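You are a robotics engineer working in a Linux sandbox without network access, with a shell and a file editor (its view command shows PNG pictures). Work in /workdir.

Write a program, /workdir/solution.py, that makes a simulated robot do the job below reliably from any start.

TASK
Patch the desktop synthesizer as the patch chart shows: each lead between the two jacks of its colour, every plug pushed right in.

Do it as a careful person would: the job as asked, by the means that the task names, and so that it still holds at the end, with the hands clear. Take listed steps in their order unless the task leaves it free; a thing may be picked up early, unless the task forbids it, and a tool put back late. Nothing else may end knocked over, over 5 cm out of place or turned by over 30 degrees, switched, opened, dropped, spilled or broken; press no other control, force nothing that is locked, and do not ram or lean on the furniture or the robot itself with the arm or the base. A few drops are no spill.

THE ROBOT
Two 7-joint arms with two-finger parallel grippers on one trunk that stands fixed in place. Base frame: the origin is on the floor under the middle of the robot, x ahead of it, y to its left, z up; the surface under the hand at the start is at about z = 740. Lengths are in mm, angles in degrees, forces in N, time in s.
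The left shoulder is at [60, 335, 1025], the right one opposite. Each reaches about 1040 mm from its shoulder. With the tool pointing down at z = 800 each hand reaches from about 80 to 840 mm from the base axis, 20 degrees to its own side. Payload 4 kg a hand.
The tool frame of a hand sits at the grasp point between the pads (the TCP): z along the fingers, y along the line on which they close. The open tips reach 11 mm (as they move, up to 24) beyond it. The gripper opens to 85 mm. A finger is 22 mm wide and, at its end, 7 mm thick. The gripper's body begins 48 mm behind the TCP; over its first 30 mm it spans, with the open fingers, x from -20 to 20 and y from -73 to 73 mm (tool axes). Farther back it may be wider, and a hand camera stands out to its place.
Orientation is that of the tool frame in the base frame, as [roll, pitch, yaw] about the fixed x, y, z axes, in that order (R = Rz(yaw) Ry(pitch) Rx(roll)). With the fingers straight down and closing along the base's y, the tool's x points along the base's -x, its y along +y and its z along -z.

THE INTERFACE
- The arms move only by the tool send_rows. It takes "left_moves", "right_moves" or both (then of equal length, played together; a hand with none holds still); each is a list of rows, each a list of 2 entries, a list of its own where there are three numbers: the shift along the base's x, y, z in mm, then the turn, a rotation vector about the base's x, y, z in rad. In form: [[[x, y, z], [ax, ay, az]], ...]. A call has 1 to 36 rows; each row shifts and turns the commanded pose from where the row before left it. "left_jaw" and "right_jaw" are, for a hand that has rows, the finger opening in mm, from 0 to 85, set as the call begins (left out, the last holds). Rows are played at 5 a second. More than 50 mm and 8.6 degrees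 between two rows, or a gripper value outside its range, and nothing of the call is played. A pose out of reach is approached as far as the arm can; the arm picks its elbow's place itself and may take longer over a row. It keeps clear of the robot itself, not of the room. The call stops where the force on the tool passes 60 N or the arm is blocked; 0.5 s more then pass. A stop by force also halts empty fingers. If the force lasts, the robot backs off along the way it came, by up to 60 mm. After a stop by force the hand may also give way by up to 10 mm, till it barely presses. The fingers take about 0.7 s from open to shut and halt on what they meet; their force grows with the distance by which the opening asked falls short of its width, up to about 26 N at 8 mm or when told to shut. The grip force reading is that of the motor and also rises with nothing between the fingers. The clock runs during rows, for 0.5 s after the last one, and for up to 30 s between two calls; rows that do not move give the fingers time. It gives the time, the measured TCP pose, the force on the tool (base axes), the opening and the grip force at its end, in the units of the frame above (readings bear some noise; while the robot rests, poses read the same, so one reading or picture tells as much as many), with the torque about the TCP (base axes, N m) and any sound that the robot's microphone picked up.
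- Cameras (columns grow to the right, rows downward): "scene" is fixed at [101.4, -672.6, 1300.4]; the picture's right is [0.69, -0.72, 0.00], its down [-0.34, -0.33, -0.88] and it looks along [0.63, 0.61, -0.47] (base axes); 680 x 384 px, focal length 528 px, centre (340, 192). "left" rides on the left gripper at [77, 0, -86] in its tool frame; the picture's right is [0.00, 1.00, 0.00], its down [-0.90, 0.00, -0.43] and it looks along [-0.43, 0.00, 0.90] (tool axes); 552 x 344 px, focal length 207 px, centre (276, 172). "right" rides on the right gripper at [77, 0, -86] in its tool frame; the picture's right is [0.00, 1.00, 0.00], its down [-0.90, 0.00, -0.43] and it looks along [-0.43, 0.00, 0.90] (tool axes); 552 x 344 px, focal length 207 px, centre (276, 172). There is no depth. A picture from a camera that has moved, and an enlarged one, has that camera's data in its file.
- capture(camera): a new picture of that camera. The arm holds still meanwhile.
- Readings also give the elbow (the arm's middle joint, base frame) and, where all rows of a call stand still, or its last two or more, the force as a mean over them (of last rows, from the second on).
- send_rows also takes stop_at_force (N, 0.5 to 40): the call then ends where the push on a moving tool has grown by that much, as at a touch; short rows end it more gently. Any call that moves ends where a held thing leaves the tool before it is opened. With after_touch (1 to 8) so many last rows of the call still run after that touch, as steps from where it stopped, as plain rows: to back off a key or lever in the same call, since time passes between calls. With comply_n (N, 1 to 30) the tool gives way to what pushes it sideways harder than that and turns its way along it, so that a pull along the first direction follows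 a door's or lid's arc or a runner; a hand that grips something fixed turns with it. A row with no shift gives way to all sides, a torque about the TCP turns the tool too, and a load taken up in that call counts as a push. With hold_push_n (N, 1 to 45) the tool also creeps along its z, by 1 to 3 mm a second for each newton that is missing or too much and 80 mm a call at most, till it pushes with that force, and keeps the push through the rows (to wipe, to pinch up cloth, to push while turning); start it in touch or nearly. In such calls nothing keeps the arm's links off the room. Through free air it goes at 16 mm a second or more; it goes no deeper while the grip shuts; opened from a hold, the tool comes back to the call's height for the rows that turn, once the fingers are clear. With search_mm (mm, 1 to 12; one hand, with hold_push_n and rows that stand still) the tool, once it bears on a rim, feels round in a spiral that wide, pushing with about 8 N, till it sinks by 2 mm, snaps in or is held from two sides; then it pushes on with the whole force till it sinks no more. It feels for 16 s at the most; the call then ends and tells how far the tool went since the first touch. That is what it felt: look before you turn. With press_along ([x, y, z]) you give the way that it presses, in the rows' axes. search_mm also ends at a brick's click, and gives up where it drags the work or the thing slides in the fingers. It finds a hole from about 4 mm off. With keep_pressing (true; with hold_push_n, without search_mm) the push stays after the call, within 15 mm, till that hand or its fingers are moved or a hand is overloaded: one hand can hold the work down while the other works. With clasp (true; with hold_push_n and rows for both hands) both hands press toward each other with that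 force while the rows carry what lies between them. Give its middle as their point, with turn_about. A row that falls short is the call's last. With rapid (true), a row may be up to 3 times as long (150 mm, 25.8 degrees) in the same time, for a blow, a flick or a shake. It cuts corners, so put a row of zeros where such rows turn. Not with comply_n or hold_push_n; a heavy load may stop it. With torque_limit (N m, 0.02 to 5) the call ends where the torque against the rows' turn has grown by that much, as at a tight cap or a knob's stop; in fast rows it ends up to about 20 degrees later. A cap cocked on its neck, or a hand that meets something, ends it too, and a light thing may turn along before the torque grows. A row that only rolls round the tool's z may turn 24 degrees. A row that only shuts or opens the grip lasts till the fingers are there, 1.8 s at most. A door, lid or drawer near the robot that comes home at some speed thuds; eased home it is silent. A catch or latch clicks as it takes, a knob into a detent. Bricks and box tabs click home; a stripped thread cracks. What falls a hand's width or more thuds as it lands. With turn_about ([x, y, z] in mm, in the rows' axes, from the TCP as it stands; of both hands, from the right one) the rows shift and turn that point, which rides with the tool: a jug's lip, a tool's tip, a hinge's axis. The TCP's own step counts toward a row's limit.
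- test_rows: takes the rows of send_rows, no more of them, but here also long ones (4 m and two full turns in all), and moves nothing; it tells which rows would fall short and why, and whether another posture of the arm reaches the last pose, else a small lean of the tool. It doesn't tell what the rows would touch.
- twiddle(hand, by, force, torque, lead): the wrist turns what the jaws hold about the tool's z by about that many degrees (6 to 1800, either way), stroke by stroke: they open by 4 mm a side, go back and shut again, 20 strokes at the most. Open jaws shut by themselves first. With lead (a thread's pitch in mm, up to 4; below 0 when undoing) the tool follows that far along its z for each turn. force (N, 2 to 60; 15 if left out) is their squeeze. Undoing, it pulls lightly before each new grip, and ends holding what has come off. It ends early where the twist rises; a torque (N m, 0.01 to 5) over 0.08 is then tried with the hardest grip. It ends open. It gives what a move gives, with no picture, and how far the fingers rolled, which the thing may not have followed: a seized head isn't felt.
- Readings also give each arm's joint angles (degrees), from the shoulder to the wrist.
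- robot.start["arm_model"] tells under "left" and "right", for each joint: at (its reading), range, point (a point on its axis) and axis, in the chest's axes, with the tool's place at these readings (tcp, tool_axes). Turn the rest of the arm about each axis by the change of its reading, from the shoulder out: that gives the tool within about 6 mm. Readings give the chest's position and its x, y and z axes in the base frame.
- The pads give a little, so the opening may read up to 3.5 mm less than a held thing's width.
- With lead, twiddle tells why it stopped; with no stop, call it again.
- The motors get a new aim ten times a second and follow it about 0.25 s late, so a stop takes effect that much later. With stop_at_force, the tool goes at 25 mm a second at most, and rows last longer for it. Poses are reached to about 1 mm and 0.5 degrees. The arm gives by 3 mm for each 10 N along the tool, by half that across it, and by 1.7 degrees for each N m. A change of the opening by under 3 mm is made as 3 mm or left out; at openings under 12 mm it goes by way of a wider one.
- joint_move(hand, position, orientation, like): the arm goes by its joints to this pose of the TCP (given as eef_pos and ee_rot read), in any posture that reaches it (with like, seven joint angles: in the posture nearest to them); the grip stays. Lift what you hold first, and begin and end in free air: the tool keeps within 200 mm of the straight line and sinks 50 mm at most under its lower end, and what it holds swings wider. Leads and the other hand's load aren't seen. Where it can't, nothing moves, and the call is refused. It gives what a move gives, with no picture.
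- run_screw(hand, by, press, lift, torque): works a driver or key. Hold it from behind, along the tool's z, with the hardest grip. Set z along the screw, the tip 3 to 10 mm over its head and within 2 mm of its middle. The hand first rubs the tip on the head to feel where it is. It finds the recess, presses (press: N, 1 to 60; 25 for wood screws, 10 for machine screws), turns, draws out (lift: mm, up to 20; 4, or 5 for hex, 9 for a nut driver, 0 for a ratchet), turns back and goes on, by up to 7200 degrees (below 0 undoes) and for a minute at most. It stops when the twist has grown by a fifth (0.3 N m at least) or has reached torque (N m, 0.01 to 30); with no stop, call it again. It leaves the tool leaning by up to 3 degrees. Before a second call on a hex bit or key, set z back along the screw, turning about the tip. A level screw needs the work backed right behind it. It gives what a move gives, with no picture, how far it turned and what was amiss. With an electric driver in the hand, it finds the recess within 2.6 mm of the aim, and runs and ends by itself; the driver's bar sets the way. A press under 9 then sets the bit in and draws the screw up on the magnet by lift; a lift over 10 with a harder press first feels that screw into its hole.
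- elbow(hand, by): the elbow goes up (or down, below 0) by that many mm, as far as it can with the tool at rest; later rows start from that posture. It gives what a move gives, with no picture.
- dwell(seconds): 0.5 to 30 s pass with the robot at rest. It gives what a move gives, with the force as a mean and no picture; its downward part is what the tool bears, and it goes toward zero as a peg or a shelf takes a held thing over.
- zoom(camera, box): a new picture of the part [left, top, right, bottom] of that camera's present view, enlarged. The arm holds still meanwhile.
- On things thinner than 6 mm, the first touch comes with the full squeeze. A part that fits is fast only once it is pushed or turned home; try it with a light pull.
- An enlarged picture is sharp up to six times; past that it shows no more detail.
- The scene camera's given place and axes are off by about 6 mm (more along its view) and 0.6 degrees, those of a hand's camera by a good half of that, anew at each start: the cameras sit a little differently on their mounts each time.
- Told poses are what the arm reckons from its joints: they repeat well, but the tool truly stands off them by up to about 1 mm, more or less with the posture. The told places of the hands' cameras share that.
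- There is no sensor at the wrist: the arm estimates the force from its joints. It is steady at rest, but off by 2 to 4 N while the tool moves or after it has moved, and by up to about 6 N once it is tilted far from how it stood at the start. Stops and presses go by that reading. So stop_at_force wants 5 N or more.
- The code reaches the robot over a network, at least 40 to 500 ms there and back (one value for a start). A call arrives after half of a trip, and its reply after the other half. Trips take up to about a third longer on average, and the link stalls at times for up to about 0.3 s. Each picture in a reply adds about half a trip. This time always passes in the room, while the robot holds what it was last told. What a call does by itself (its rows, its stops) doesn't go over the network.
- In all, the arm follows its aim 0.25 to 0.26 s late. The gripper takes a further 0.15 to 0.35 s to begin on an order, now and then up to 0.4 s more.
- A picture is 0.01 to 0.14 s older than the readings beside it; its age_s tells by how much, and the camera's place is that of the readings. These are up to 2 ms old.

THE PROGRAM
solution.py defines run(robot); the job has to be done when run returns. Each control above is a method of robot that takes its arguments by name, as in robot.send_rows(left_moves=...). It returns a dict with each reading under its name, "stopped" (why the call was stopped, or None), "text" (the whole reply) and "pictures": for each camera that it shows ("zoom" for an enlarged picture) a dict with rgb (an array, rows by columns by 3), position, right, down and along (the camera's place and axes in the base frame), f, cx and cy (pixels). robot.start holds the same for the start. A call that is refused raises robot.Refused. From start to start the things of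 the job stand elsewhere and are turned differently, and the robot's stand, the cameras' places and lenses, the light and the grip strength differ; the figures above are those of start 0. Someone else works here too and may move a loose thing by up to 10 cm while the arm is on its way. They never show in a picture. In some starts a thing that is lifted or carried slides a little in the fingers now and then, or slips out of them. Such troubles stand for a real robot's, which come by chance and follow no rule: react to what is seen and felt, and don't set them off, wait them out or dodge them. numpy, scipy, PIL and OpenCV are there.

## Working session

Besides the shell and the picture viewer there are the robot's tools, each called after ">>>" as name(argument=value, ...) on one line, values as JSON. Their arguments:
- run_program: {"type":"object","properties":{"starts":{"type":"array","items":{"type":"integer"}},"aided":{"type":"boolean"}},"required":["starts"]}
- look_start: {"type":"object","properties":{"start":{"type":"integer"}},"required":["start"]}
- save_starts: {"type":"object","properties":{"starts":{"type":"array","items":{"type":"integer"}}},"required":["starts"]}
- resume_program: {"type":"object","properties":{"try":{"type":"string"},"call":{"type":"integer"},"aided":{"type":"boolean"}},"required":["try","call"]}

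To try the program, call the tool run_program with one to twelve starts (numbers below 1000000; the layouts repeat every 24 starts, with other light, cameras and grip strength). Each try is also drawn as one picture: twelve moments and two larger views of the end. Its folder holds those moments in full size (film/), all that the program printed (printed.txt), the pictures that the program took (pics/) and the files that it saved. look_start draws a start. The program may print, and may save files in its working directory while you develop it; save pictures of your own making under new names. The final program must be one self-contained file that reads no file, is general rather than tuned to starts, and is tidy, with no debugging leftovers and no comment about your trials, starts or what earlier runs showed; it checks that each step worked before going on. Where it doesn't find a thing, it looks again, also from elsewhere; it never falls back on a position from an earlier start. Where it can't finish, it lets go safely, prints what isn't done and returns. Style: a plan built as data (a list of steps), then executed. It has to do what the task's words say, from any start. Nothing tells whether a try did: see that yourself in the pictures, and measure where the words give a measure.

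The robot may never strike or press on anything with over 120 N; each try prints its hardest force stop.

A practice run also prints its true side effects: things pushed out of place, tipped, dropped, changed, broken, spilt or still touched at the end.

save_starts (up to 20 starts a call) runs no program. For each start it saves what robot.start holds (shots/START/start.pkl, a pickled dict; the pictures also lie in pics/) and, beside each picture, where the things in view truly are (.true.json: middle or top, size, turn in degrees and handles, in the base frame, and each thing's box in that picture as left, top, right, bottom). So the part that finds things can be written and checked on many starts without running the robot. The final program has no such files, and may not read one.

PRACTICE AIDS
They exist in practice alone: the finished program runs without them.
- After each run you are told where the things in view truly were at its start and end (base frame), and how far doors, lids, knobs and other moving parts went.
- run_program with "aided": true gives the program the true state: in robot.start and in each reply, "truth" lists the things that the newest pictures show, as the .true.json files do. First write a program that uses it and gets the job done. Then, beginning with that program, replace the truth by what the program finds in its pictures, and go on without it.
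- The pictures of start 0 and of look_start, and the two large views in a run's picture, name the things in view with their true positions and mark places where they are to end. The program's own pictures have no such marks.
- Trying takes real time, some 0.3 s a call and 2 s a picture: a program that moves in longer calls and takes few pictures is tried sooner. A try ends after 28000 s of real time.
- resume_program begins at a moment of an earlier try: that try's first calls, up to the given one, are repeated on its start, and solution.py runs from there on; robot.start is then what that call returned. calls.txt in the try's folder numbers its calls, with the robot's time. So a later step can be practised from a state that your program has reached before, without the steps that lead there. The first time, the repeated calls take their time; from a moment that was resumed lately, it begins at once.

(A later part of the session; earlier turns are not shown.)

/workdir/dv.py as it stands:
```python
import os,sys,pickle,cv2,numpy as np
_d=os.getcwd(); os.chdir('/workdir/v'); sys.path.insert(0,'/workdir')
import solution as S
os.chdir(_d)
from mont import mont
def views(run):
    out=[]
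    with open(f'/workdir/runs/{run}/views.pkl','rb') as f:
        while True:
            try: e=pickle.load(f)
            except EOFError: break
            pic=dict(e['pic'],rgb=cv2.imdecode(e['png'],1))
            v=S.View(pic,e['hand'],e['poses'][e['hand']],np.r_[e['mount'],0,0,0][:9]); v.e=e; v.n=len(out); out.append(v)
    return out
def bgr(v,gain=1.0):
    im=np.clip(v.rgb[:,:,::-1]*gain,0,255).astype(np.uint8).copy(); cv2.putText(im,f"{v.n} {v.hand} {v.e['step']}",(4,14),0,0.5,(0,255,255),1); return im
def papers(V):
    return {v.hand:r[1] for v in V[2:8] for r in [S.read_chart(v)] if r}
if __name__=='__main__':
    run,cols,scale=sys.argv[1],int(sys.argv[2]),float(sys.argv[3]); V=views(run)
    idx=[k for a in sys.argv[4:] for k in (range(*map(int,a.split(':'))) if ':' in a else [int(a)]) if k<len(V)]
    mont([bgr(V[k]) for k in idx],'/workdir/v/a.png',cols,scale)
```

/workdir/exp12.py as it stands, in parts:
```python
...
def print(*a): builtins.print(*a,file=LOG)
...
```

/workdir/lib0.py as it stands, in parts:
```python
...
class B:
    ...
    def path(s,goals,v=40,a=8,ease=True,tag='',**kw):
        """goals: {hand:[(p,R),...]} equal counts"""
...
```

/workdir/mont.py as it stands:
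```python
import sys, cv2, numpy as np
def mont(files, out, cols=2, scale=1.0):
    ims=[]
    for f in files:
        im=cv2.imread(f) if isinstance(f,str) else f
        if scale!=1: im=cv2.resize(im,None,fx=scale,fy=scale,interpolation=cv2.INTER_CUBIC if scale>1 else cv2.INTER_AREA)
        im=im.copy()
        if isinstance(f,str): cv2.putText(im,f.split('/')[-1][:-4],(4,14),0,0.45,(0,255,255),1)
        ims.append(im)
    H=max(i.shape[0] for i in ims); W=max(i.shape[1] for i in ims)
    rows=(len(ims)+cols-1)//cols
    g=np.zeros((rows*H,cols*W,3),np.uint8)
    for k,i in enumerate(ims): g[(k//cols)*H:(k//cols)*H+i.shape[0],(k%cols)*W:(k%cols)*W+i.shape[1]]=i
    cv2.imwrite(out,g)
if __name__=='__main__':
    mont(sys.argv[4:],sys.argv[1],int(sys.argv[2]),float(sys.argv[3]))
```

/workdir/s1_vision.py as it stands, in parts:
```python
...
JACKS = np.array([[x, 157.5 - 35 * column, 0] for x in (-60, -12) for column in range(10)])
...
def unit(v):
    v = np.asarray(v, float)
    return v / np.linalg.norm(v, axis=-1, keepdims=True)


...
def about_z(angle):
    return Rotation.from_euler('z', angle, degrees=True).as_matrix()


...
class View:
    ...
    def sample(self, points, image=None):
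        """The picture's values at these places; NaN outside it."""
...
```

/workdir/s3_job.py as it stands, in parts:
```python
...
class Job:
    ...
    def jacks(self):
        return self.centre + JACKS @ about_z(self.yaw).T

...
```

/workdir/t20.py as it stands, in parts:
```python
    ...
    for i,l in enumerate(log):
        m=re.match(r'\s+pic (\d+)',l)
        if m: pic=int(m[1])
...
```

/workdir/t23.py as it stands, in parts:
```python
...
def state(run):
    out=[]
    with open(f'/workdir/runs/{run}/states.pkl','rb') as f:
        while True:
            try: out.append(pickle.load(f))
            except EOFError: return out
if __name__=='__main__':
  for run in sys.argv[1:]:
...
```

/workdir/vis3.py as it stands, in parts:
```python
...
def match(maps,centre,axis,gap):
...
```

>>> run_program(starts=[32,10,27,61,0,17,22,5], aided=true)

```text
start 32: the program crashed; ended at 945 s after 346 calls; force stops 0; side effects: patch red a on the floor; patch red b on the floor; patch orange a on the floor; patch orange b on the floor; patch white a on the floor; patch white b on the floor; picture: runs/027_start32/film.png
truly, at the start (base frame, mm): red synth lead middle [648.0, -126.0, 756.0]; red patch plug middle [634.0, -17.0, 760.0], turned 179.0 degrees; red patch plug middle [672.0, -18.0, 760.0], turned -3.0 degrees; blue synth lead middle [755.0, 563.0, 756.0]; blue patch plug middle [731.0, 455.0, 760.0], turned 175.0 degrees; blue patch plug middle [769.0, 454.0, 760.0], turned -1.0 degrees; yellow synth lead middle [800.0, -132.0, 756.0]; yellow patch plug middle [786.0, -24.0, 760.0], turned 179.0 degrees; yellow patch plug middle [824.0, -25.0, 760.0], turned -3.0 degrees; green synth lead middle [603.0, 569.0, 756.0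]; green patch plug middle [579.0, 462.0, 760.0], turned 175.0 degrees; green patch plug middle [617.0, 460.0, 760.0], turned 0.0 degrees; orange synth lead middle [831.0, 559.0, 756.0]; orange patch plug middle [807.0, 452.0, 760.0], turned 176.0 degrees; orange patch plug middle [845.0, 450.0, 760.0], turned -1.0 degrees; purple synth lead middle [724.0, -129.0, 756.0]
truly, at the end (base frame, mm): red synth lead middle [472.0, -385.0, 5.0]; red patch plug middle [568.0, -453.0, 6.0], turned -102.0 degrees; red patch plug middle [587.0, -340.0, 6.0], turned -84.0 degrees; blue synth lead middle [512.0, 134.0, 1117.0]; blue patch plug middle [518.0, 141.0, 952.0], turned 4.0 degrees; blue patch plug middle [516.0, 116.0, 1214.0], turned -45.0 degrees; yellow synth lead middle [718.0, 320.0, 840.0]; yellow patch plug middle [693.0, 306.0, 809.0], turned 45.0 degrees; yellow patch plug middle [647.0, 343.0, 809.0], turned 179.0 degrees; green synth lead middle [603.0, 569.0, 756.0]; green patch plug middle [579.0, 462.0, 760.0], turned 175.0 degrees; green patch plug middle [617.0, 460.0, 760.0], turned -1.0 degrees; orange synth lead middle [312.0, -209.0, 3.0]; orange patch plug middle [299.0, -318.0, 6.0], turned -68.0 degrees; orange patch plug middle [321.0, -285.0, 8.0], turned 2.0 degrees; purple synth lead middle [776.0, -306.0, 743.0]
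Setback: a hand did not get where it was sent
Setback: the hanging orange plug was not seen at rest
Setback: the hanging orange plug was not seen at rest
Setback: the hanging orange plug was not seen at rest
Setback: the hanging orange plug was not seen at rest
Setback: the hanging orange plug was not seen at rest
Setback: the hanging blue plug was not seen at rest
Traceback (most recent call last):
  File "solution.py", line 1137, in run
    if execute(job, plan):
       ~~~~~~~^^^^^^^^^^^
  File "solution.py", line 1118, in execute
    checkpoint(job, [(action, *arguments)])  #dev
    ~~~~~~~~~~^^^^^^^^^^^^^^^^^^^^^^^^^^^^^
  File "solution.py", line 1181, in checkpoint
    if time.time() - _T0 > 3200: finish(); raise RuntimeError('dev time limit')
                                           ^^^^^^^^^^^^^^^^^^^^^^^^^^^^^^^^^^^^
RuntimeError: dev time limit

start 10: the program ran to its end; ended at 981 s after 451 calls; force stops 0; side effects: patch red a on the floor; patch red b on the floor; patch white a on the floor; patch white b on the floor; picture: runs/027_start10/film.png
truly, at the start (base frame, mm): red synth lead middle [658.0, -226.0, 756.0]; red patch plug middle [638.0, -118.0, 760.0], turned -178.0 degrees; red patch plug middle [676.0, -118.0, 760.0], turned 0.0 degrees; blue synth lead middle [726.0, 467.0, 756.0]; blue patch plug middle [709.0, 359.0, 760.0], turned 178.0 degrees; blue patch plug middle [747.0, 359.0, 760.0], turned 2.0 degrees; yellow synth lead middle [810.0, -224.0, 756.0]; yellow patch plug middle [790.0, -116.0, 760.0], turned -178.0 degrees; yellow patch plug middle [828.0, -116.0, 760.0], turned 0.0 degrees; green synth lead middle [574.0, 465.0, 756.0]; green patch plug middle [557.0, 357.0, 760.0], turned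 178.0 degrees; green patch plug middle [595.0, 357.0, 760.0], turned 3.0 degrees; orange synth lead middle [802.0, 468.0, 756.0]; orange patch plug middle [785.0, 360.0, 760.0], turned 179.0 degrees; orange patch plug middle [823.0, 360.0, 760.0], turned 3.0 degrees; purple synth lead middle [734.0, -225.0, 756.0]
truly, at the end (base frame, mm): red synth lead middle [498.0, -601.0, 2.0]; red patch plug middle [412.0, -538.0, 6.0], turned 42.0 degrees; red patch plug middle [419.0, -525.0, 6.0], turned -124.0 degrees; blue synth lead middle [699.0, 62.0, 840.0]; blue patch plug middle [633.0, 67.0, 809.0], turned -21.0 degrees; blue patch plug middle [682.0, -2.0, 809.0], turned 174.0 degrees; yellow synth lead middle [699.0, 198.0, 831.0]; yellow patch plug middle [679.0, 208.0, 809.0], turned -1.0 degrees; yellow patch plug middle [631.0, 242.0, 810.0], turned -175.0 degrees; green synth lead middle [699.0, 227.0, 846.0]; green patch plug middle [631.0, 277.0, 809.0], turned -23.0 degrees; green patch plug middle [680.0, 138.0, 809.0], turned 179.0 degrees; orange synth lead middle [694.0, 112.0, 829.0]; orange patch plug middle [632.0, 137.0, 809.0], turned -32.0 degrees; orange patch plug middle [681.0, 33.0, 809.0], turned -143.0 degrees; purple synth lead middle [581.0, 23.0, 787.0]
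Setback: a purple plug is not in the fingers
Setback: the red plug is no longer where it was seen
Setback: the white plug is no longer where it was seen
Setback: the red plug is no longer where it was seen
Setback: the red plug is no longer where it was seen
Setback: the red plug is no longer where it was seen
Setback: the red plug is no longer where it was seen
Setback: the red plug is no longer where it was seen
Setback: the white plug is no longer where it was seen
Setback: the white plug is no longer where it was seen
Setback: the white plug is no longer where it was seen
Setback: the white plug is no longer where it was seen
Setback: the white plug is no longer where it was seen
Setback: a purple plug is not in the fingers
Setback: a purple plug is not in the fingers
Setback: a purple plug is not in the fingers
Setback: a purple plug is not in the fingers
Setback: a purple plug is not in the fingers
Not done: red, white, purple

start 27: the program ran to its end; ended at 894 s after 422 calls; force stops 0; side effects: none; picture: runs/027_start27/film.png
truly, at the start (base frame, mm): red synth lead middle [644.0, -259.0, 756.0]; red patch plug middle [626.0, -150.0, 760.0], turned -179.0 degrees; red patch plug middle [664.0, -150.0, 760.0], turned -1.0 degrees; blue synth lead middle [724.0, 434.0, 756.0]; blue patch plug middle [705.0, 325.0, 760.0], turned 177.0 degrees; blue patch plug middle [742.0, 325.0, 760.0], turned 1.0 degrees; yellow synth lead middle [796.0, -259.0, 756.0]; yellow patch plug middle [778.0, -151.0, 760.0], turned -179.0 degrees; yellow patch plug middle [816.0, -151.0, 760.0], turned -1.0 degrees; green synth lead middle [572.0, 434.0, 756.0]; green patch plug middle [553.0, 326.0, 760.0], turned 177.0 degrees; green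 patch plug middle [590.0, 326.0, 760.0], turned 2.0 degrees; orange synth lead middle [800.0, 433.0, 756.0]; orange patch plug middle [781.0, 325.0, 760.0], turned 178.0 degrees; orange patch plug middle [818.0, 325.0, 760.0], turned 2.0 degrees; purple synth lead middle [720.0, -259.0, 756.0]
truly, at the end (base frame, mm): red synth lead middle [672.0, 96.0, 840.0]; red patch plug middle [670.0, 35.0, 809.0], turned 20.0 degrees; red patch plug middle [621.0, 175.0, 809.0], turned -175.0 degrees; blue synth lead middle [683.0, 31.0, 830.0]; blue patch plug middle [622.0, 35.0, 809.0], turned -24.0 degrees; blue patch plug middle [670.0, -35.0, 809.0], turned -162.0 degrees; yellow synth lead middle [684.0, 178.0, 833.0]; yellow patch plug middle [669.0, 175.0, 809.0], turned 20.0 degrees; yellow patch plug middle [621.0, 210.0, 809.0], turned 170.0 degrees; green synth lead middle [689.0, 188.0, 833.0]; green patch plug middle [621.0, 245.0, 809.0], turned -30.0 degrees; green patch plug middle [670.0, 105.0, 812.0], turned -163.0 degrees; orange synth lead middle [674.0, 81.0, 818.0]; orange patch plug middle [622.0, 105.0, 809.0], turned -23.0 degrees; orange patch plug middle [670.0, 0.0, 809.0], turned -169.0 degrees; purple synth lead middle [686.0, 1.0, 837.0]
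All leads are patched.

start 61: the program ran to its end; ended at 879 s after 476 calls; force stops 0; side effects: none; picture: runs/027_start61/film.png
truly, at the start (base frame, mm): red synth lead middle [663.0, -334.0, 756.0]; red patch plug middle [642.0, -226.0, 760.0], turned -178.0 degrees; red patch plug middle [680.0, -226.0, 760.0], turned 0.0 degrees; blue synth lead middle [727.0, 360.0, 756.0]; blue patch plug middle [710.0, 251.0, 760.0], turned 179.0 degrees; blue patch plug middle [748.0, 252.0, 760.0], turned 2.0 degrees; yellow synth lead middle [815.0, -332.0, 756.0]; yellow patch plug middle [794.0, -224.0, 760.0], turned -178.0 degrees; yellow patch plug middle [832.0, -223.0, 760.0], turned 0.0 degrees; green synth lead middle [575.0, 357.0, 756.0]; green patch plug middle [558.0, 249.0, 760.0], turned 178.0 degrees; green patch plug middle [596.0, 249.0, 760.0], turned 3.0 degrees; orange synth lead middle [803.0, 361.0, 756.0]; orange patch plug middle [786.0, 252.0, 760.0], turned 179.0 degrees; orange patch plug middle [824.0, 253.0, 760.0], turned 3.0 degrees; purple synth lead middle [739.0, -333.0, 756.0]
truly, at the end (base frame, mm): red synth lead middle [679.0, 33.0, 836.0]; red patch plug middle [684.0, -40.0, 809.0], turned 43.0 degrees; red patch plug middle [634.0, 99.0, 809.0], turned 161.0 degrees; blue synth lead middle [705.0, -53.0, 827.0]; blue patch plug middle [636.0, -41.0, 809.0], turned -20.0 degrees; blue patch plug middle [685.0, -110.0, 809.0], turned 175.0 degrees; yellow synth lead middle [702.0, 91.0, 832.0]; yellow patch plug middle [682.0, 100.0, 809.0], turned 9.0 degrees; yellow patch plug middle [633.0, 134.0, 809.0], turned 163.0 degrees; green synth lead middle [718.0, 127.0, 834.0]; green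 patch plug middle [632.0, 169.0, 809.0], turned -20.0 degrees; green patch plug middle [719.0, 0.0, 816.0], turned 147.0 degrees; orange synth lead middle [690.0, 5.0, 823.0]; orange patch plug middle [635.0, 29.0, 809.0], turned -45.0 degrees; orange patch plug middle [684.0, -75.0, 809.0], turned -169.0 degrees; purple synth lead middle [705.0, -74.0, 829.0]
Setback: a green plug is not in the fingers
Setback: a green plug is not in the fingers
Setback: a green plug is not in the fingers
Setback: a green plug is not in the fingers
Setback: a green plug is not in the fingers
Setback: a green plug is not in the fingers
Not done: green

start 0: the program crashed; ended at 1051 s after 475 calls; force stops 0; side effects: patch green b is still touched; picture: runs/027_start0/film.png
truly, at the start (base frame, mm): red synth lead middle [660.0, -328.0, 756.0]; red patch plug middle [640.0, -220.0, 760.0], turned -178.0 degrees; red patch plug middle [678.0, -220.0, 760.0], turned 0.0 degrees; blue synth lead middle [730.0, 365.0, 756.0]; blue patch plug middle [712.0, 256.0, 760.0], turned 178.0 degrees; blue patch plug middle [750.0, 257.0, 760.0], turned 2.0 degrees; yellow synth lead middle [812.0, -327.0, 756.0]; yellow patch plug middle [792.0, -219.0, 760.0], turned -178.0 degrees; yellow patch plug middle [830.0, -219.0, 760.0], turned 0.0 degrees; green synth lead middle [578.0, 363.0, 756.0]; green patch plug middle [560.0, 255.0, 760.0], turned 178.0 degrees; green patch plug middle [598.0, 255.0, 760.0], turned 3.0 degrees; orange synth lead middle [806.0, 365.0, 756.0]; orange patch plug middle [788.0, 257.0, 760.0], turned 179.0 degrees; orange patch plug middle [826.0, 257.0, 760.0], turned 3.0 degrees; purple synth lead middle [736.0, -328.0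, 756.0]
truly, at the end (base frame, mm): red synth lead middle [687.0, 10.0, 837.0]; red patch plug middle [723.0, -96.0, 811.0], turned 105.0 degrees; red patch plug middle [634.0, 105.0, 809.0], turned -175.0 degrees; blue synth lead middle [705.0, -48.0, 829.0]; blue patch plug middle [635.0, -35.0, 809.0], turned -25.0 degrees; blue patch plug middle [684.0, -104.0, 809.0], turned -168.0 degrees; yellow synth lead middle [695.0, 94.0, 834.0]; yellow patch plug middle [682.0, 106.0, 809.0], turned 41.0 degrees; yellow patch plug middle [634.0, 140.0, 809.0], turned 143.0 degrees; green synth lead middle [543.0, 436.0, 1046.0]; green patch plug middle [549.0, 433.0, 855.0], turned 50.0 degrees; green patch plug middle [607.0, 381.0, 1177.0], turned 53.0 degrees; orange synth lead middle [699.0, 1.0, 826.0]; orange patch plug middle [635.0, 35.0, 809.0], turned -28.0 degrees; orange patch plug middle [684.0, -69.0, 809.0], turned -158.0 degrees; purple synth lead middle [699.0, -65.0, 830.0]
Setback: a red plug is not in the fingers
Setback: the green plug is no longer where it was seen
Setback: the hanging green plug was not seen at rest
Setback: the hanging green plug was not seen at rest
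Setback: the hanging green plug was not seen at rest
Traceback (most recent call last):
  File "solution.py", line 1137, in run
    if execute(job, plan):
       ~~~~~~~^^^^^^^^^^^
  File "solution.py", line 1118, in execute
    checkpoint(job, [(action, *arguments)])  #dev
    ~~~~~~~~~~^^^^^^^^^^^^^^^^^^^^^^^^^^^^^
  File "solution.py", line 1181, in checkpoint
    if time.time() - _T0 > 3200: finish(); raise RuntimeError('dev time limit')
                                           ^^^^^^^^^^^^^^^^^^^^^^^^^^^^^^^^^^^^
RuntimeError: dev time limit

start 17: the program ran to its end; ended at 1086 s after 505 calls; force stops 0; side effects: none; picture: runs/027_start17/film.png
truly, at the start (base frame, mm): red synth lead middle [643.0, -230.0, 756.0]; red patch plug middle [628.0, -121.0, 760.0], turned 179.0 degrees; red patch plug middle [666.0, -122.0, 760.0], turned -3.0 degrees; blue synth lead middle [744.0, 460.0, 756.0]; blue patch plug middle [721.0, 352.0, 760.0], turned 176.0 degrees; blue patch plug middle [759.0, 351.0, 760.0], turned -1.0 degrees; yellow synth lead middle [795.0, -235.0, 756.0]; yellow patch plug middle [780.0, -126.0, 760.0], turned 179.0 degrees; yellow patch plug middle [818.0, -128.0, 760.0], turned -3.0 degrees; green synth lead middle [592.0, 465.0, 756.0]; green patch plug middle [569.0, 358.0, 760.0], turned 175.0 degrees; green patch plug middle [607.0, 356.0, 760.0], turned 0.0 degrees; orange synth lead middle [820.0, 457.0, 756.0]; orange patch plug middle [797.0, 350.0, 760.0], turned 176.0 degrees; orange patch plug middle [835.0, 348.0, 760.0], turned 0.0 degrees; purple synth lead middle [719.0, -232.0, 756.0]
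truly, at the end (base frame, mm): red synth lead middle [711.0, 127.0, 846.0]; red patch plug middle [687.0, 68.0, 809.0], turned 16.0 degrees; red patch plug middle [653.0, 212.0, 809.0], turned -179.0 degrees; blue synth lead middle [700.0, 56.0, 828.0]; blue patch plug middle [639.0, 73.0, 809.0], turned -48.0 degrees; blue patch plug middle [680.0, -2.0, 809.0], turned -148.0 degrees; yellow synth lead middle [709.0, 193.0, 839.0]; yellow patch plug middle [700.0, 207.0, 809.0], turned 17.0 degrees; yellow patch plug middle [656.0, 247.0, 809.0], turned 163.0 degrees; green synth lead middle [766.0, 267.0, 818.0]; green patch plug middle [782.0, 409.0, 776.0], turned -64.0 degrees; green patch plug middle [697.0, 131.0, 809.0], turned 162.0 degrees; orange synth lead middle [705.0, 107.0, 816.0]; orange patch plug middle [646.0, 142.0, 809.0], turned -32.0 degrees; orange patch plug middle [683.0, 33.0, 809.0], turned -170.0 degrees; purple synth lead middle [699.0, 33.0, 832.0]
Setback: a green plug is not in the fingers
Setback: a green plug is not in the fingers
Setback: a green plug is not in the fingers
Setback: a green plug is not in the fingers
Setback: a green plug is not in the fingers
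Setback: a white plug is not in the fingers
Setback: a white plug is not in the fingers
Setback: a white plug is not in the fingers
Setback: a white plug is not in the fingers
Setback: a white plug is not in the fingers
Not done: green, white

start 22: the program ran to its end; ended at 847 s after 430 calls; force stops 0; side effects: patch white a does not stay where it was left; picture: runs/027_start22/film.png
truly, at the start (base frame, mm): red synth lead middle [639.0, -329.0, 756.0]; red patch plug middle [622.0, -221.0, 760.0], turned -180.0 degrees; red patch plug middle [660.0, -221.0, 760.0], turned -2.0 degrees; blue synth lead middle [728.0, 362.0, 756.0]; blue patch plug middle [707.0, 254.0, 760.0], turned 176.0 degrees; blue patch plug middle [745.0, 253.0, 760.0], turned 0.0 degrees; yellow synth lead middle [791.0, -332.0, 756.0]; yellow patch plug middle [774.0, -224.0, 760.0], turned -180.0 degrees; yellow patch plug middle [812.0, -224.0, 760.0], turned -2.0 degrees; green synth lead middle [576.0, 365.0, 756.0]; green patch plug middle [555.0, 257.0, 760.0], turned 176.0 degrees; green patch plug middle [593.0, 256.0, 760.0], turned 1.0 degrees; orange synth lead middle [804.0, 360.0, 756.0]; orange patch plug middle [783.0, 252.0, 760.0], turned 177.0 degrees; purple synth lead middle [715.0, -331.0, 756.0]; purple patch plug middle [698.0, -222.0, 760.0], turned -180.0 degrees
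truly, at the end (base frame, mm): red synth lead middle [672.0, 24.0, 841.0]; red patch plug middle [670.0, -36.0, 809.0], turned 23.0 degrees; red patch plug middle [625.0, 105.0, 809.0], turned 166.0 degrees; blue synth lead middle [686.0, -43.0, 829.0]; blue patch plug middle [622.0, -35.0, 809.0], turned -21.0 degrees; blue patch plug middle [669.0, -106.0, 809.0], turned -165.0 degrees; yellow synth lead middle [686.0, 96.0, 831.0]; yellow patch plug middle [673.0, 104.0, 809.0], turned 14.0 degrees; yellow patch plug middle [626.0, 140.0, 809.0], turned 161.0 degrees; green synth lead middle [690.0, 124.0, 835.0]; green patch plug middle [626.0, 175.0, 809.0], turned -21.0 degrees; green patch plug middle [672.0, 34.0, 809.0], turned 177.0 degrees; orange synth lead middle [690.0, 4.0, 815.0]; orange patch plug middle [624.0, 35.0, 809.0], turned -32.0 degrees; orange patch plug middle [670.0, -71.0, 809.0], turned -177.0 degrees; purple synth lead middle [690.0, -72.0, 834.0]
Setback: a hand did not get where it was sent
Setback: a white plug is not in the fingers
Setback: a white plug is not in the fingers
Setback: a white plug is not in the fingers
Setback: a white plug is not in the fingers
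Setback: a white plug is not in the fingers
Not done: white

start 5: the program ran to its end; ended at 982 s after 505 calls; force stops 0; side effects: none; picture: runs/027_start5/film.png
truly, at the start (base frame, mm): red synth lead middle [648.0, -310.0, 756.0]; red patch plug middle [629.0, -202.0, 760.0], turned -179.0 degrees; red patch plug middle [667.0, -202.0, 760.0], turned -1.0 degrees; blue synth lead middle [724.0, 382.0, 756.0]; blue patch plug middle [705.0, 274.0, 760.0], turned 178.0 degrees; blue patch plug middle [743.0, 274.0, 760.0], turned 1.0 degrees; yellow synth lead middle [800.0, -310.0, 756.0]; yellow patch plug middle [781.0, -202.0, 760.0], turned -179.0 degrees; yellow patch plug middle [819.0, -202.0, 760.0], turned -1.0 degrees; green synth lead middle [572.0, 382.0, 756.0]; green patch plug middle [553.0, 274.0, 760.0], turned 177.0 degrees; green patch plug middle [591.0, 274.0, 760.0], turned 2.0 degrees; orange synth lead middle [800.0, 382.0, 756.0]; orange patch plug middle [781.0, 274.0, 760.0], turned 178.0 degrees; orange patch plug middle [819.0, 274.0, 760.0], turned 2.0 degrees; purple synth lead middle [724.0, -310.0, 756.0]
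truly, at the end (base frame, mm): red synth lead middle [680.0, 52.0, 830.0]; red patch plug middle [674.0, -16.0, 810.0], turned 26.0 degrees; red patch plug middle [626.0, 124.0, 809.0], turned -176.0 degrees; blue synth lead middle [690.0, -27.0, 829.0]; blue patch plug middle [626.0, -16.0, 809.0], turned -26.0 degrees; blue patch plug middle [674.0, -86.0, 809.0], turned 175.0 degrees; yellow synth lead middle [679.0, 112.0, 813.0]; yellow patch plug middle [646.0, 1.0, 805.0], turned 19.0 degrees; yellow patch plug middle [626.0, 159.0, 809.0], turned 160.0 degrees; green synth lead middle [691.0, 141.0, 827.0]; green patch plug middle [626.0, 194.0, 809.0], turned -17.0 degrees; green patch plug middle [674.0, 54.0, 809.0], turned 175.0 degrees; orange synth lead middle [691.0, 27.0, 817.0]; orange patch plug middle [626.0, 54.0, 809.0], turned -27.0 degrees; orange patch plug middle [674.0, -51.0, 809.0], turned -161.0 degrees; purple synth lead middle [694.0, -55.0, 830.0]
Setback: a yellow plug is not in the fingers
Setback: a hand did not get where it was sent
Setback: a hand did not get where it was sent
Setback: a white plug is not in the fingers
Setback: a white plug is not in the fingers
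Setback: a white plug is not in the fingers
Setback: a white plug is not in the fingers
Setback: a yellow plug is not in the fingers
Setback: a yellow plug is not in the fingers
Setback: a yellow plug is not in the fingers
Setback: a yellow plug is not in the fingers
Setback: a yellow plug is not in the fingers
Not done: yellow, white
```

```bash
cd /workdir; cat > sm.sh <<'E'
#!/bin/bash
for r in runs/$1*; do echo -n "${r#runs/}: "; grep -h "^SAY\|^SETBACK" $r/log.txt | sed 's/^SAY//; s/^SETBACK.*fingers/[LOST]/; s/^SETBACK.*was sent/[STUCK]/; s/^SETBACK.*no longer.*/[GONE]/; s/^SETBACK.*at rest/[NOHANG]/; s/^SETBACK.*its jack/[NOHOLE]/' | tr '\n' ' ' | sed 's/  */ /g' | cut -c1-${2:-1100}; echo; done
E
chmod +x sm.sh; ./sm.sh 027
```

```text
027_start0:  yel 9 pS0/15 h-0.3(0) yer 9 pS0/12 h0.4(0) orl 9 pS0/12 h0.1(0) orr 6 pS0/10 h-0.8(0) pul 1 s 8 pS0/12 h-0.3 pur 10 pS0/12 h0.4 bll 9 pS0/12 h-0.1(0) blr 6 pS0/12 h-0.1(0) rel 8 pS0/15 h-0.1(0) rer 6 [LOST] pir 0 s 8 pS0/16 h-0.5 pil 10 pS0/12 h-0.3 whr 10 pS0/12 h0.8 whl 8 pS0/12 h1.3 AGAIN -18 0 POP whl 7 pS0/14 h0.8 [GONE] [NOHANG] [NOHANG] [NOHANG] 

027_start10:  yel 6 pS0/13 h0.7(1) yer 10 pS1/15 h0.8(2) AGAIN -18 0 POP yer 9 pS0/9 h0.1(0) orl 8 pS0/15 h-0.7(0) orr 8 pS0/10 h-0.3(0) pul 9 pS0/16 h-0.5 pur 9 [LOST] THUD bll 9 pS0/15 h-0.6(0) blr 2 s 9 pS0/12 h-0.2(0) [GONE] pir 6 pS1/16 h-0.5 pil 11 pS0/15 h-0.5 [GONE] grl 10 pS0/17 h-0.3(0) grr 3 THUD s 10 pS1/17 h0.3(0) CAUGHT 145 [GONE] [GONE] [GONE] [GONE] [GONE] [GONE] [GONE] [GONE] [GONE] [GONE] RESEAT 19 AGAIN -18 0 [LOST] RESEAT 19 AGAIN -18 0 [LOST] RESEAT 19 AGAIN -18 0 [LOST] RESEAT 19 AGAIN -18 0 [LOST] RESEAT 19 AGAIN -18 0 [LOST] 

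027_start17:  orl 0 s 8 pS0/17 h-0.9(0) orr 9 pS0/12 h-0.7(0) yel 9 pS0/20 h-0.6(0) yer 8 pS3/18 h-1.1(0) bll 9 pS0/17 h-1.1(0) blr 8 pS0/11 h-0.6(0) pul 1 s 9 pS0/18 h-0.9 pur 9 pS0/11 h-0.1 pir 9 pS0/12 h0.4 pil 10 pS0/17 h-0.9 rel 2 s 11 pS0/21 h-0.9(0) rer 1 s 8 pS3/18 h-1.0(0) grl 10 pS0/20 h-0.6(0) grr 1 s 7 pS1/12 h0.2(0) whr 10 pS0/10 h-0.3 whl 9 pS0/16 h-0.3 RESEAT 14 AGAIN -18 0 POP grl -5 s 4 grl -3 s 6 [LOST] CAUGHT 85 RESEAT 14 AGAIN -18 0 [LOST] RESEAT 14 AGAIN -18 0 [LOST] RESEAT 14 AGAIN -18 0 [LOST] RESEAT 14 AGAIN -18 0 [LOST] RESEAT 10 AGAIN -18 0 POP CAUGHT 111 CAUGHT 122 POP CAUGHT 129 whl -3 s -1 whl 5 [LOST] RESEAT 10 AGAIN -18 0 [LOST] RESEAT 10 AGAIN -18 0 [LOST] RESEAT 10 AGAIN -18 0 [LOST] RESEAT 10 AGAIN -18 0 [LOST] 

027_start22:  orl 10 pS0/16 h-0.4(0) orr 9 pS0/16 h-0.6(0) yel 9 pS0/19 h-0.4(0) yer 10 pS0/14 h-0.0(0) bll 11 pS0/17 h-0.4(0) blr 9 pS0/16 h-0.7(0) pul 9 pS0/16 h-0.4 pur 10 pS0/13 h0.1 pir 10 pS0/14 h-0.4 pil 11 pS0/17 h-0.9 rel 9 pS0/18 h-0.3(0) rer 9 pS1/18 h-1.0(0) grl 12 pS0/19 h-0.4(0) grr 9 pS0/12 h5.8(0) whr 10 pS0/14 h21.9 AGAIN -18 0 POP whr 3 s 5 pS0/15 h2.8 AGAIN 20 0 POP [STUCK] whl 8 pS0/16 h0.8 RESEAT 3 AGAIN -18 0 [LOST] RESEAT 3 AGAIN -18 0 [LOST] RESEAT 3 AGAIN -18 0 [LOST] RESEAT 3 AGAIN -18 0 [LOST] RESEAT 3 AGAIN -18 0 [LOST] 

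027_start27:  orl 9 pS0/18 h-0.5(0) orr 8 pS0/9 h-0.4(0) yel 2 s 9 pS0/18 h-0.6(0) yer 8 px3/23 h5.3(6) pS0/8 h-1.4(0) bll 10 pS0/15 h-0.6(0) blr 8 pS0/9 h-0.5(0) pul -1 s 8 pS0/15 h0.0 pur 3 s 13 pS0/7 h-0.6 pir 8 pS0/13 h-0.2 pil 2 s 12 pS0/14 h-0.5 CAUGHT 146 rel 7 pS0/16 h-0.4(0) rer 1 s 8 pS0/8 h-1.3(0) grl 10 pS0/18 h-0.1(0) grr 3 s 9 pS2/16 h4.1(0) whr 10 pS0/9 h6.2 AGAIN -18 0 POP whr 3 s 4 whr 2 s 5 pS1/12 h-5.1 CAUGHT 147 whl -1 s 7 pS0/19 h-0.4 

027_start32: [STUCK] [NOHANG] [NOHANG] [NOHANG] [NOHANG] [NOHANG] THUD THUD yel 7 pS0/18 h-0.6(0) yer 9 pS1/11 h-0.4(0) [NOHANG] 

027_start5:  orl 8 pS0/14 h-0.6(0) orr 9 pS0/14 h0.0(0) yel 9 pS0/17 h-0.6(0) yer 7 px3/19 h-3.8(6) px3/20 h0.4(4) AGAIN -18 0 yer 14 [LOST] bll 10 pS0/16 h-0.6(0) blr 1 s 9 pS0/16 h-0.2(0) pul 6 pS0/13 h0.4 pur 8 pS0/12 h0.3 rel 8 pS0/15 h-0.3(0) rer 1 s 9 pS2/19 h1.5(1) pir 9 pS0/15 h0.2 pil 11 pS0/15 h-0.1 grl 11 pS0/18 h0.2(0) grr 7 pS0/12 h0.1(0) whr 11 pS0/14 h2.0 AGAIN -18 0 POP whr 4 s 9 pS0/13 h10.5 AGAIN 20 0 POP [STUCK] whl 0 s 7 pS0/16 h12.0 AGAIN -18 0 POP whl 3 s 7 pS2/24 h2.6 AGAIN 20 0 POP [STUCK] RESEAT 3 AGAIN -18 0 [LOST] RESEAT 3 AGAIN -18 0 [LOST] RESEAT 3 AGAIN -18 0 [LOST] RESEAT 3 AGAIN -18 0 [LOST] RESEAT 12 AGAIN -18 0 [LOST] RESEAT 12 AGAIN -18 0 [LOST] RESEAT 12 AGAIN -18 0 [LOST] RESEAT 12 AGAIN -18 0 [LOST] RESEAT 12 AGAIN -18 0 [LOST] 

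027_start61:  yel 8 pS0/13 h-0.5(0) yer 9 pS1/13 h1.5(2) AGAIN -18 0 POP yer 9 pS0/11 h-0.6(0) orl 9 pS0/12 h-0.1(0) orr 7 pS0/13 h-0.7(0) pul -2 s 5 pS0/9 h0.1 pur 10 pS0/13 h-0.9 bll 10 pS0/11 h-0.0(0) blr 8 pS0/12 h-0.4(0) rel -1 s 7 pS0/14 h-0.0(0) rer 1 s 9 pS3/24 h-0.5(0) pir 1 s 10 pS0/15 h0.1 pil 10 pS0/13 h0.5 whr 11 pS0/12 h3.0 AGAIN -18 0 POP whr 6 pS0/12 h4.1 AGAIN 20 0 POP whr 6 pS0/13 h1.0 whl 9 pS0/11 h1.4 AGAIN -18 0 POP whl 7 pS0/11 h0.5 grl 10 pS0/15 h-0.3(0) grr 5 [LOST] RESEAT 14 AGAIN -18 0 [LOST] RESEAT 14 AGAIN -18 0 [LOST] RESEAT 14 AGAIN -18 0 [LOST] RESEAT 14 AGAIN -18 0 [LOST] RESEAT 14 AGAIN -18 0 [LOST] 
```

```bash
cd /workdir && cat > t25.py <<'E'
import sys,re,pickle,glob,os
from dv import *
from t23 import state
def items(run):
    V=views(run); sts=state(run); log=open(f'/workdir/runs/{run}/log.txt').read().split('\n')
    st=sts[-1][1]; out=[]; step=None; k=-1; si=-1; snapped=False
    for i,l in enumerate(log):
        if l.startswith('====='): step=l.split()[1:]; si+=1
        m=re.match(r'  pic (\d+)',l)
        if m: k=int(m[1])
        if l.startswith('SAY p'): snapped=l[5]=='S'
        if l.startswith('SAY h'):
            s=sts[si][1]; jacks=s['centre']+S.JACKS@S.about_z(s['yaw']).T; j=int(step[2]); v=V[k]
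            m=re.match(r'SAY h([-\d.]+)(?:\((.*)\))?',l)
            out.append(dict(run=run,v=v,jack=jacks[j],j=j,colour=step[1],est=float(m[1]),true=float(m[2]) if m[2] else None,paper=s['paper'][v.hand],snapped=snapped))
    return out
def patch(it,step=0.15):
    v=it['v']; across=S.unit(np.cross(S.UP,v.eye-it['jack']))
    h,u=np.mgrid[44:-10:-step,-14:14:step]
    return v.sample(it['jack']+h[...,None]*S.UP+u[...,None]*across)
def tile(it,txt=''):
    p=np.nan_to_num(patch(it)); g=min(4,200/np.percentile(p[100:300,60:127].max(-1),90))
    im=np.clip(p[:,:,::-1]*g,0,255).astype(np.uint8).copy()
    cv2.putText(im,f"{it['run'][9:]}:{it['v'].n} j{it['j']} {it['est']} ({it['true']})",(2,12),0,0.38,(0,255,255),1)
    cv2.putText(im,txt,(2,352),0,0.45,(0,255,255),1); return im
if __name__=='__main__':
    A=[it for r in sorted(glob.glob('runs/027*')) for it in items(os.path.basename(r))]
    print(len(A))
    B=[it for it in A if abs(it['est']-(it['true'] or 0))>1.1 or (it['true'] or 0)>0]
    print(len(B)); mont([tile(it) for it in B],'v/a.png',9,1.0)
E
python3 t25.py
```

```text
117
23
```

View /workdir/v/a.png

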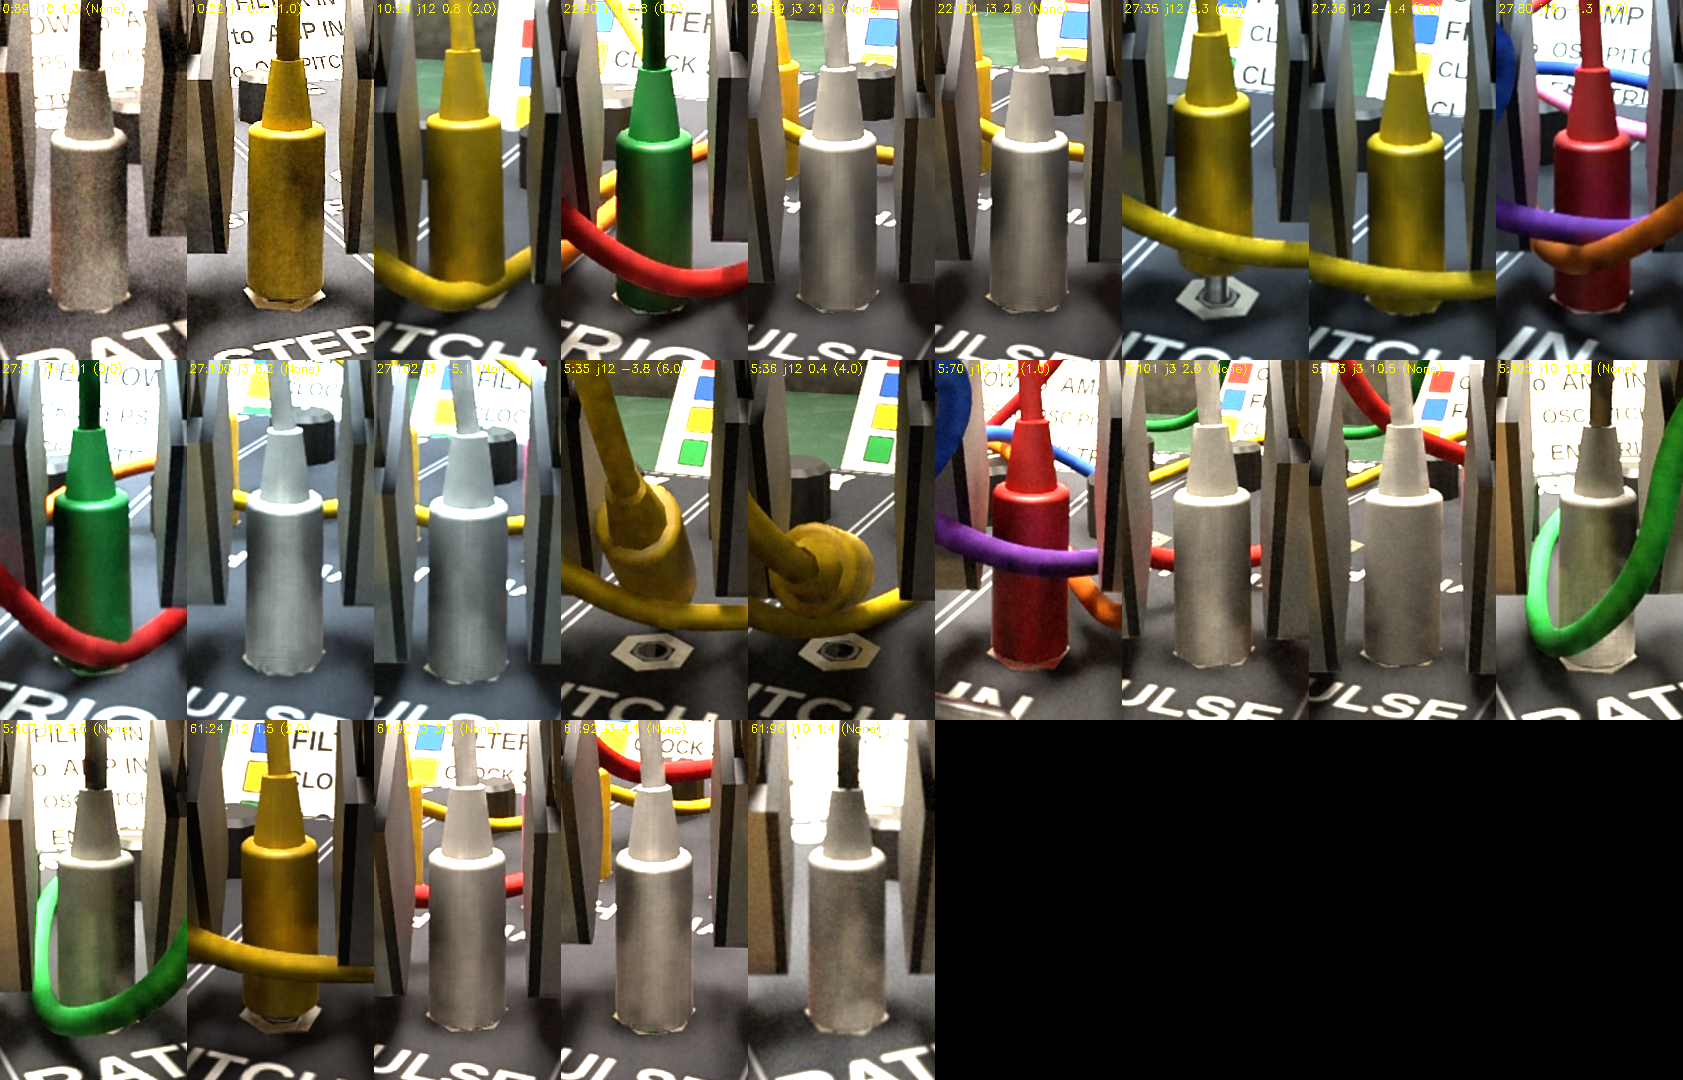

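```bash
cd /workdir && cat > t26.py <<'E'
from t25 import *
A=[it for r in sorted(glob.glob('runs/027*')) for it in items(os.path.basename(r))]
pickle.dump([{**it,'v':None,'pic':dict(rgb=it['v'].rgb.astype(np.uint8),eye=it['v'].eye,axes=it['v'].axes,f=it['v'].f,middle=it['v'].middle,hand=it['v'].hand,n=it['v'].n)} for it in A],open('v/close.pkl','wb'))
UP=S.UP
ims=[]
zs=np.arange(16,40,0.25)
for name,r,ang in (('r5.6',5.6,np.linspace(-50,50,9)),):
  for c in S.INKS:
    P=[]
    for it in A:
        if it['colour']!=c or (it['true'] or 0)!=0: continue
        v=it['v']; t=S.unit((v.eye-it['jack'])*[1,1,0]); a=np.cross(UP,t)
        pts=it['jack']+zs[:,None,None]*UP+r*(np.cos(np.radians(ang))[:,None]*t+np.sin(np.radians(ang))[:,None]*a)
        L=np.log(v.sample(pts).sum(-1)+10).mean(1); P.append(L-L[:16].mean())
    P=np.array(P); pk=zs[(P[:,4:-4]-0.5*(P[:,:-8]+P[:,8:])).argmax(1)+4]
    print(c,len(P),np.round(P.mean(0)[20:48:2],2),'peaks',np.sort(pk))
E
python3 t26.py
```

```text
white 20 [0.06 0.09 0.16 0.25 0.49 0.92 1.14 1.03 0.78 0.68 0.56 0.46 0.44 0.44] peaks [22.5  22.5  23.25 23.25 23.5  23.75 23.75 23.75 23.75 23.75 24.   24.   24.   24.   24.   24.   24.25 24.25 24.5  34.5 ]
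green 11 [0.03 0.08 0.09 0.15 0.58 1.35 1.58 1.17 0.84 0.84 0.79 0.8  0.8  0.72] peaks [23.25 23.5  23.5  23.75 23.75 23.75 24.   24.   24.   24.   24.25]
yellow 14 [0.03 0.04 0.06 0.14 0.56 1.16 1.29 1.02 0.81 0.71 0.56 0.49 0.47 0.48] peaks [23.25 23.25 23.5  23.5  23.75 23.75 23.75 23.75 23.75 23.75 23.75 24.   24.   24.  ]
red 10 [0.02 0.03 0.05 0.11 0.5  1.16 1.39 1.09 0.77 0.7  0.64 0.65 0.67 0.64] peaks [23.25 23.5  23.5  23.75 23.75 24.   24.   24.   24.   24.  ]
pink 14 [0.03 0.05 0.06 0.12 0.39 0.96 1.23 1.15 0.88 0.79 0.67 0.57 0.58 0.56] peaks [23.25 23.5  23.75 23.75 23.75 23.75 24.   24.   24.   24.   24.   24.   24.   24.5 ]
orange 14 [0.03 0.04 0.06 0.16 0.6  1.16 1.31 1.05 0.84 0.77 0.7  0.64 0.64 0.66] peaks [23.25 23.5  23.5  23.5  23.5  23.75 23.75 23.75 23.75 23.75 23.75 24.   24.   24.25]
purple 13 [0.06 0.07 0.08 0.15 0.56 1.14 1.33 1.1  0.87 0.76 0.66 0.63 0.63 0.63] peaks [23.25 23.5  23.5  23.5  23.75 23.75 23.75 23.75 24.   24.   24.   24.25 24.5 ]
blue 14 [0.05 0.06 0.09 0.19 0.7  1.32 1.41 1.1  0.87 0.81 0.69 0.68 0.69 0.72] peaks [23.   23.5  23.5  23.5  23.5  23.5  23.75 23.75 23.75 23.75 23.75 24.   24.   24.  ]
```

```bash
cd /workdir && cat > t27.py <<'E'
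import sys,re
from dv import *
ims=[]
for run,step in [a.split(':') for a in sys.argv[1:]]:
    log=open(f'runs/{run}/log.txt').read().split('===== ')
    blk=[b for b in log if b.startswith(step.replace('_',' ').replace('plug in','plug_in'))][0]
    V=views(run); n=0
    print('##',run,step)
    for l in blk.split('\n')[2:16]:
        m=re.match(r'  pic (\d+)',l)
        if m and n<2: ims.append(bgr(V[int(m[1])],1.6)); n+=1
        l=re.sub(r' q \[.*','',l); l=re.sub(r'stopped in row (\d+).*?: (.{22}).*',r'STOP\1 \2',l)
        if not m: print(re.sub(r' +',' ',l)[:110])
mont(ims,'v/a.png',3,1.0)
E
python3 t27.py 027_start0:plug_in_red_16 027_start10:plug_in_purple_19 027_start61:plug_in_green_14 027_start5:plug_in_yellow_12
```

```text
## 027_start0 plug_in_red_16
 t 434.4 r [666.9, -40.3, 854.8] [-180.0, 35.2, -160.1] F [0.8, 0.9, 5.2] w 11.6
 t 438.1 r [667.6, -40.8, 837.4] [179.9, 35.3, -160.0] F [-0.3, 0.1, 3.9] w 11.6
 !! STOP13 the force on the tool 
SAY rer 6
 t 439.3 r [666.5, -41.2, 836.8] [-179.8, 34.8, -159.9] F [1.4, -0.6, 3.1] w 16.8
 t 440.4 r [671.7, -38.3, 840.0] [179.8, 35.2, -160.0] F [-0.9, -0.6, 0.6] w 17.1
 t 441.7 r [672.4, -39.2, 839.8] [179.8, 35.2, -160.0] F [-0.8, 0.6, 0.8] w 2.9
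SETBACK a red plug is not in the fingers
 t 443.0 l [540.6, 280.8, 1020.6] [-179.8, 24.9, -179.8] F [-0.5, 0.2, 0.0] w 19.7
 t 444.5 r [672.3, -39.3, 840.3] [179.8, 35.2, -160.0] F [0.0, -0.6, 1.7] w 29.3
 t 447.5 r [640.5, -50.4, 888.5] [179.8, 35.2, -159.9] F [-0.1, -0.2, 0.3] w 29.6
 t 450.0 r [538.6, -259.4, 1019.4] [-179.9, 24.9, 180.0] F [-0.7, -0.7, -0.7] w 29.6

## 027_start10 plug_in_purple_19
 t 300.4 r [664.8, -43.8, 855.0] [-179.8, 35.1, -159.7] F [0.5, 0.7, 0.7] w 11.5
 t 304.0 r [665.9, -42.9, 836.2] [-179.9, 35.2, -159.7] F [0.7, 1.5, -1.8] w 11.5
 !! STOP13 the force on the tool 
SAY pur 9
 t 305.3 r [666.9, -43.8, 837.7] [179.7, 34.8, -160.4] F [0.4, 1.6, -0.1] w 17.3
 t 306.3 r [671.1, -40.5, 840.9] [-179.7, 34.9, -159.6] F [0.5, 0.6, -0.5] w 17.3
 t 307.6 r [671.2, -40.6, 842.0] [-179.7, 34.9, -159.6] F [0.4, 1.4, -0.6] w 0.0
SETBACK a purple plug is not in the fingers
 t 308.9 l [539.5, 342.7, 1019.8] [-179.9, 24.9, -179.8] F [-1.3, 0.8, 1.1] w 19.5
 t 310.1 r [671.2, -40.5, 842.0] [-179.7, 34.9, -159.6] F [0.6, 1.5, -0.5] w 30.1
 t 313.3 r [638.4, -52.4, 891.0] [-179.7, 35.0, -159.6] F [2.1, 0.9, -1.5] w 30.1
 t 315.6 r [540.7, -198.4, 1021.0] [179.6, 25.2, 179.8] F [0.3, 2.8, 0.9] w 30.1

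## 027_start61 plug_in_green_14
 t 783.9 r [671.1, 26.2, 854.8] [-179.9, 37.1, -160.1] F [-0.5, 0.1, 0.6] w 10.9
 t 787.1 r [671.3, 26.3, 839.2] [-180.0, 36.9, -160.1] F [1.3, -0.3, -0.4] w 10.9
 !! STOP12 the force on the tool 
SAY grr 5
 t 788.3 r [671.6, 26.3, 840.5] [179.9, 36.9, -160.2] F [-0.1, -1.4, -0.3] w 16.6
 t 789.1 r [671.5, 26.8, 840.3] [-179.7, 34.9, -159.4] F [1.3, -0.7, 0.1] w 16.6
 t 790.4 r [671.5, 26.6, 841.4] [-179.7, 35.0, -159.5] F [0.5, 0.0, -1.2] w 0.0
SETBACK a green plug is not in the fingers
 t 791.6 l [541.1, 278.0, 1019.8] [-179.9, 25.2, 179.8] F [2.0, 0.2, 1.8] w 20.5
 t 793.0 r [671.6, 26.6, 840.3] [-179.7, 34.9, -159.5] F [0.2, -1.1, -0.4] w 30.1
 t 796.0 r [639.1, 14.2, 890.4] [-179.7, 35.0, -159.4] F [0.0, -0.2, -2.5] w 30.1
 t 798.6 r [539.4, -261.4, 1020.2] [179.9, 25.0, 179.8] F [-1.4, 0.7, -1.6] w 30.1

## 027_start5 plug_in_yellow_12
 t 180.9 r [656.8, 119.3, 855.0] [-179.9, 35.0, -160.0] F [2.2, -0.7, 0.4] w 11.5
 t 184.6 r [657.8, 117.5, 838.4] [179.9, 35.5, -160.2] F [0.3, 0.2, 3.6] w 11.5
 !! STOP13 the force on the tool 
SAY yer 7
 t 185.9 r [656.8, 117.7, 837.5] [179.7, 34.8, -160.3] F [0.3, -1.5, 2.4] w 17.1
 t 186.9 r [663.3, 119.5, 841.3] [-179.8, 35.1, -160.0] F [-1.2, -0.9, 1.4] w 17.1
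 t 188.2 r [663.2, 119.5, 841.4] [-179.8, 35.1, -160.0] F [-1.2, -0.7, 1.4] w 11.2
 t 190.1 r [660.8, 117.9, 838.8] [180.0, 36.2, -160.1] F [-3.1, -3.7, 16.3] w 10.8
 t 191.1 r [659.5, 117.6, 836.5] [179.9, 36.3, -160.2] F [-4.7, -4.0, 19.2] w 10.8
 t 192.2 r [658.5, 117.2, 834.1] [179.7, 36.6, -160.2] F [-6.4, -4.9, 20.7] w 10.8
 t 193.3 r [657.6, 116.9, 828.2] [179.6, 36.6, -160.1] F [-5.1, -4.4, 18.6] w 10.8
SAY px3/19
 t 194.6 r [663.7, 118.8, 835.0] [-180.0, 35.3, -160.1] F [0.6, -1.0, -1.9] w 10.8
```

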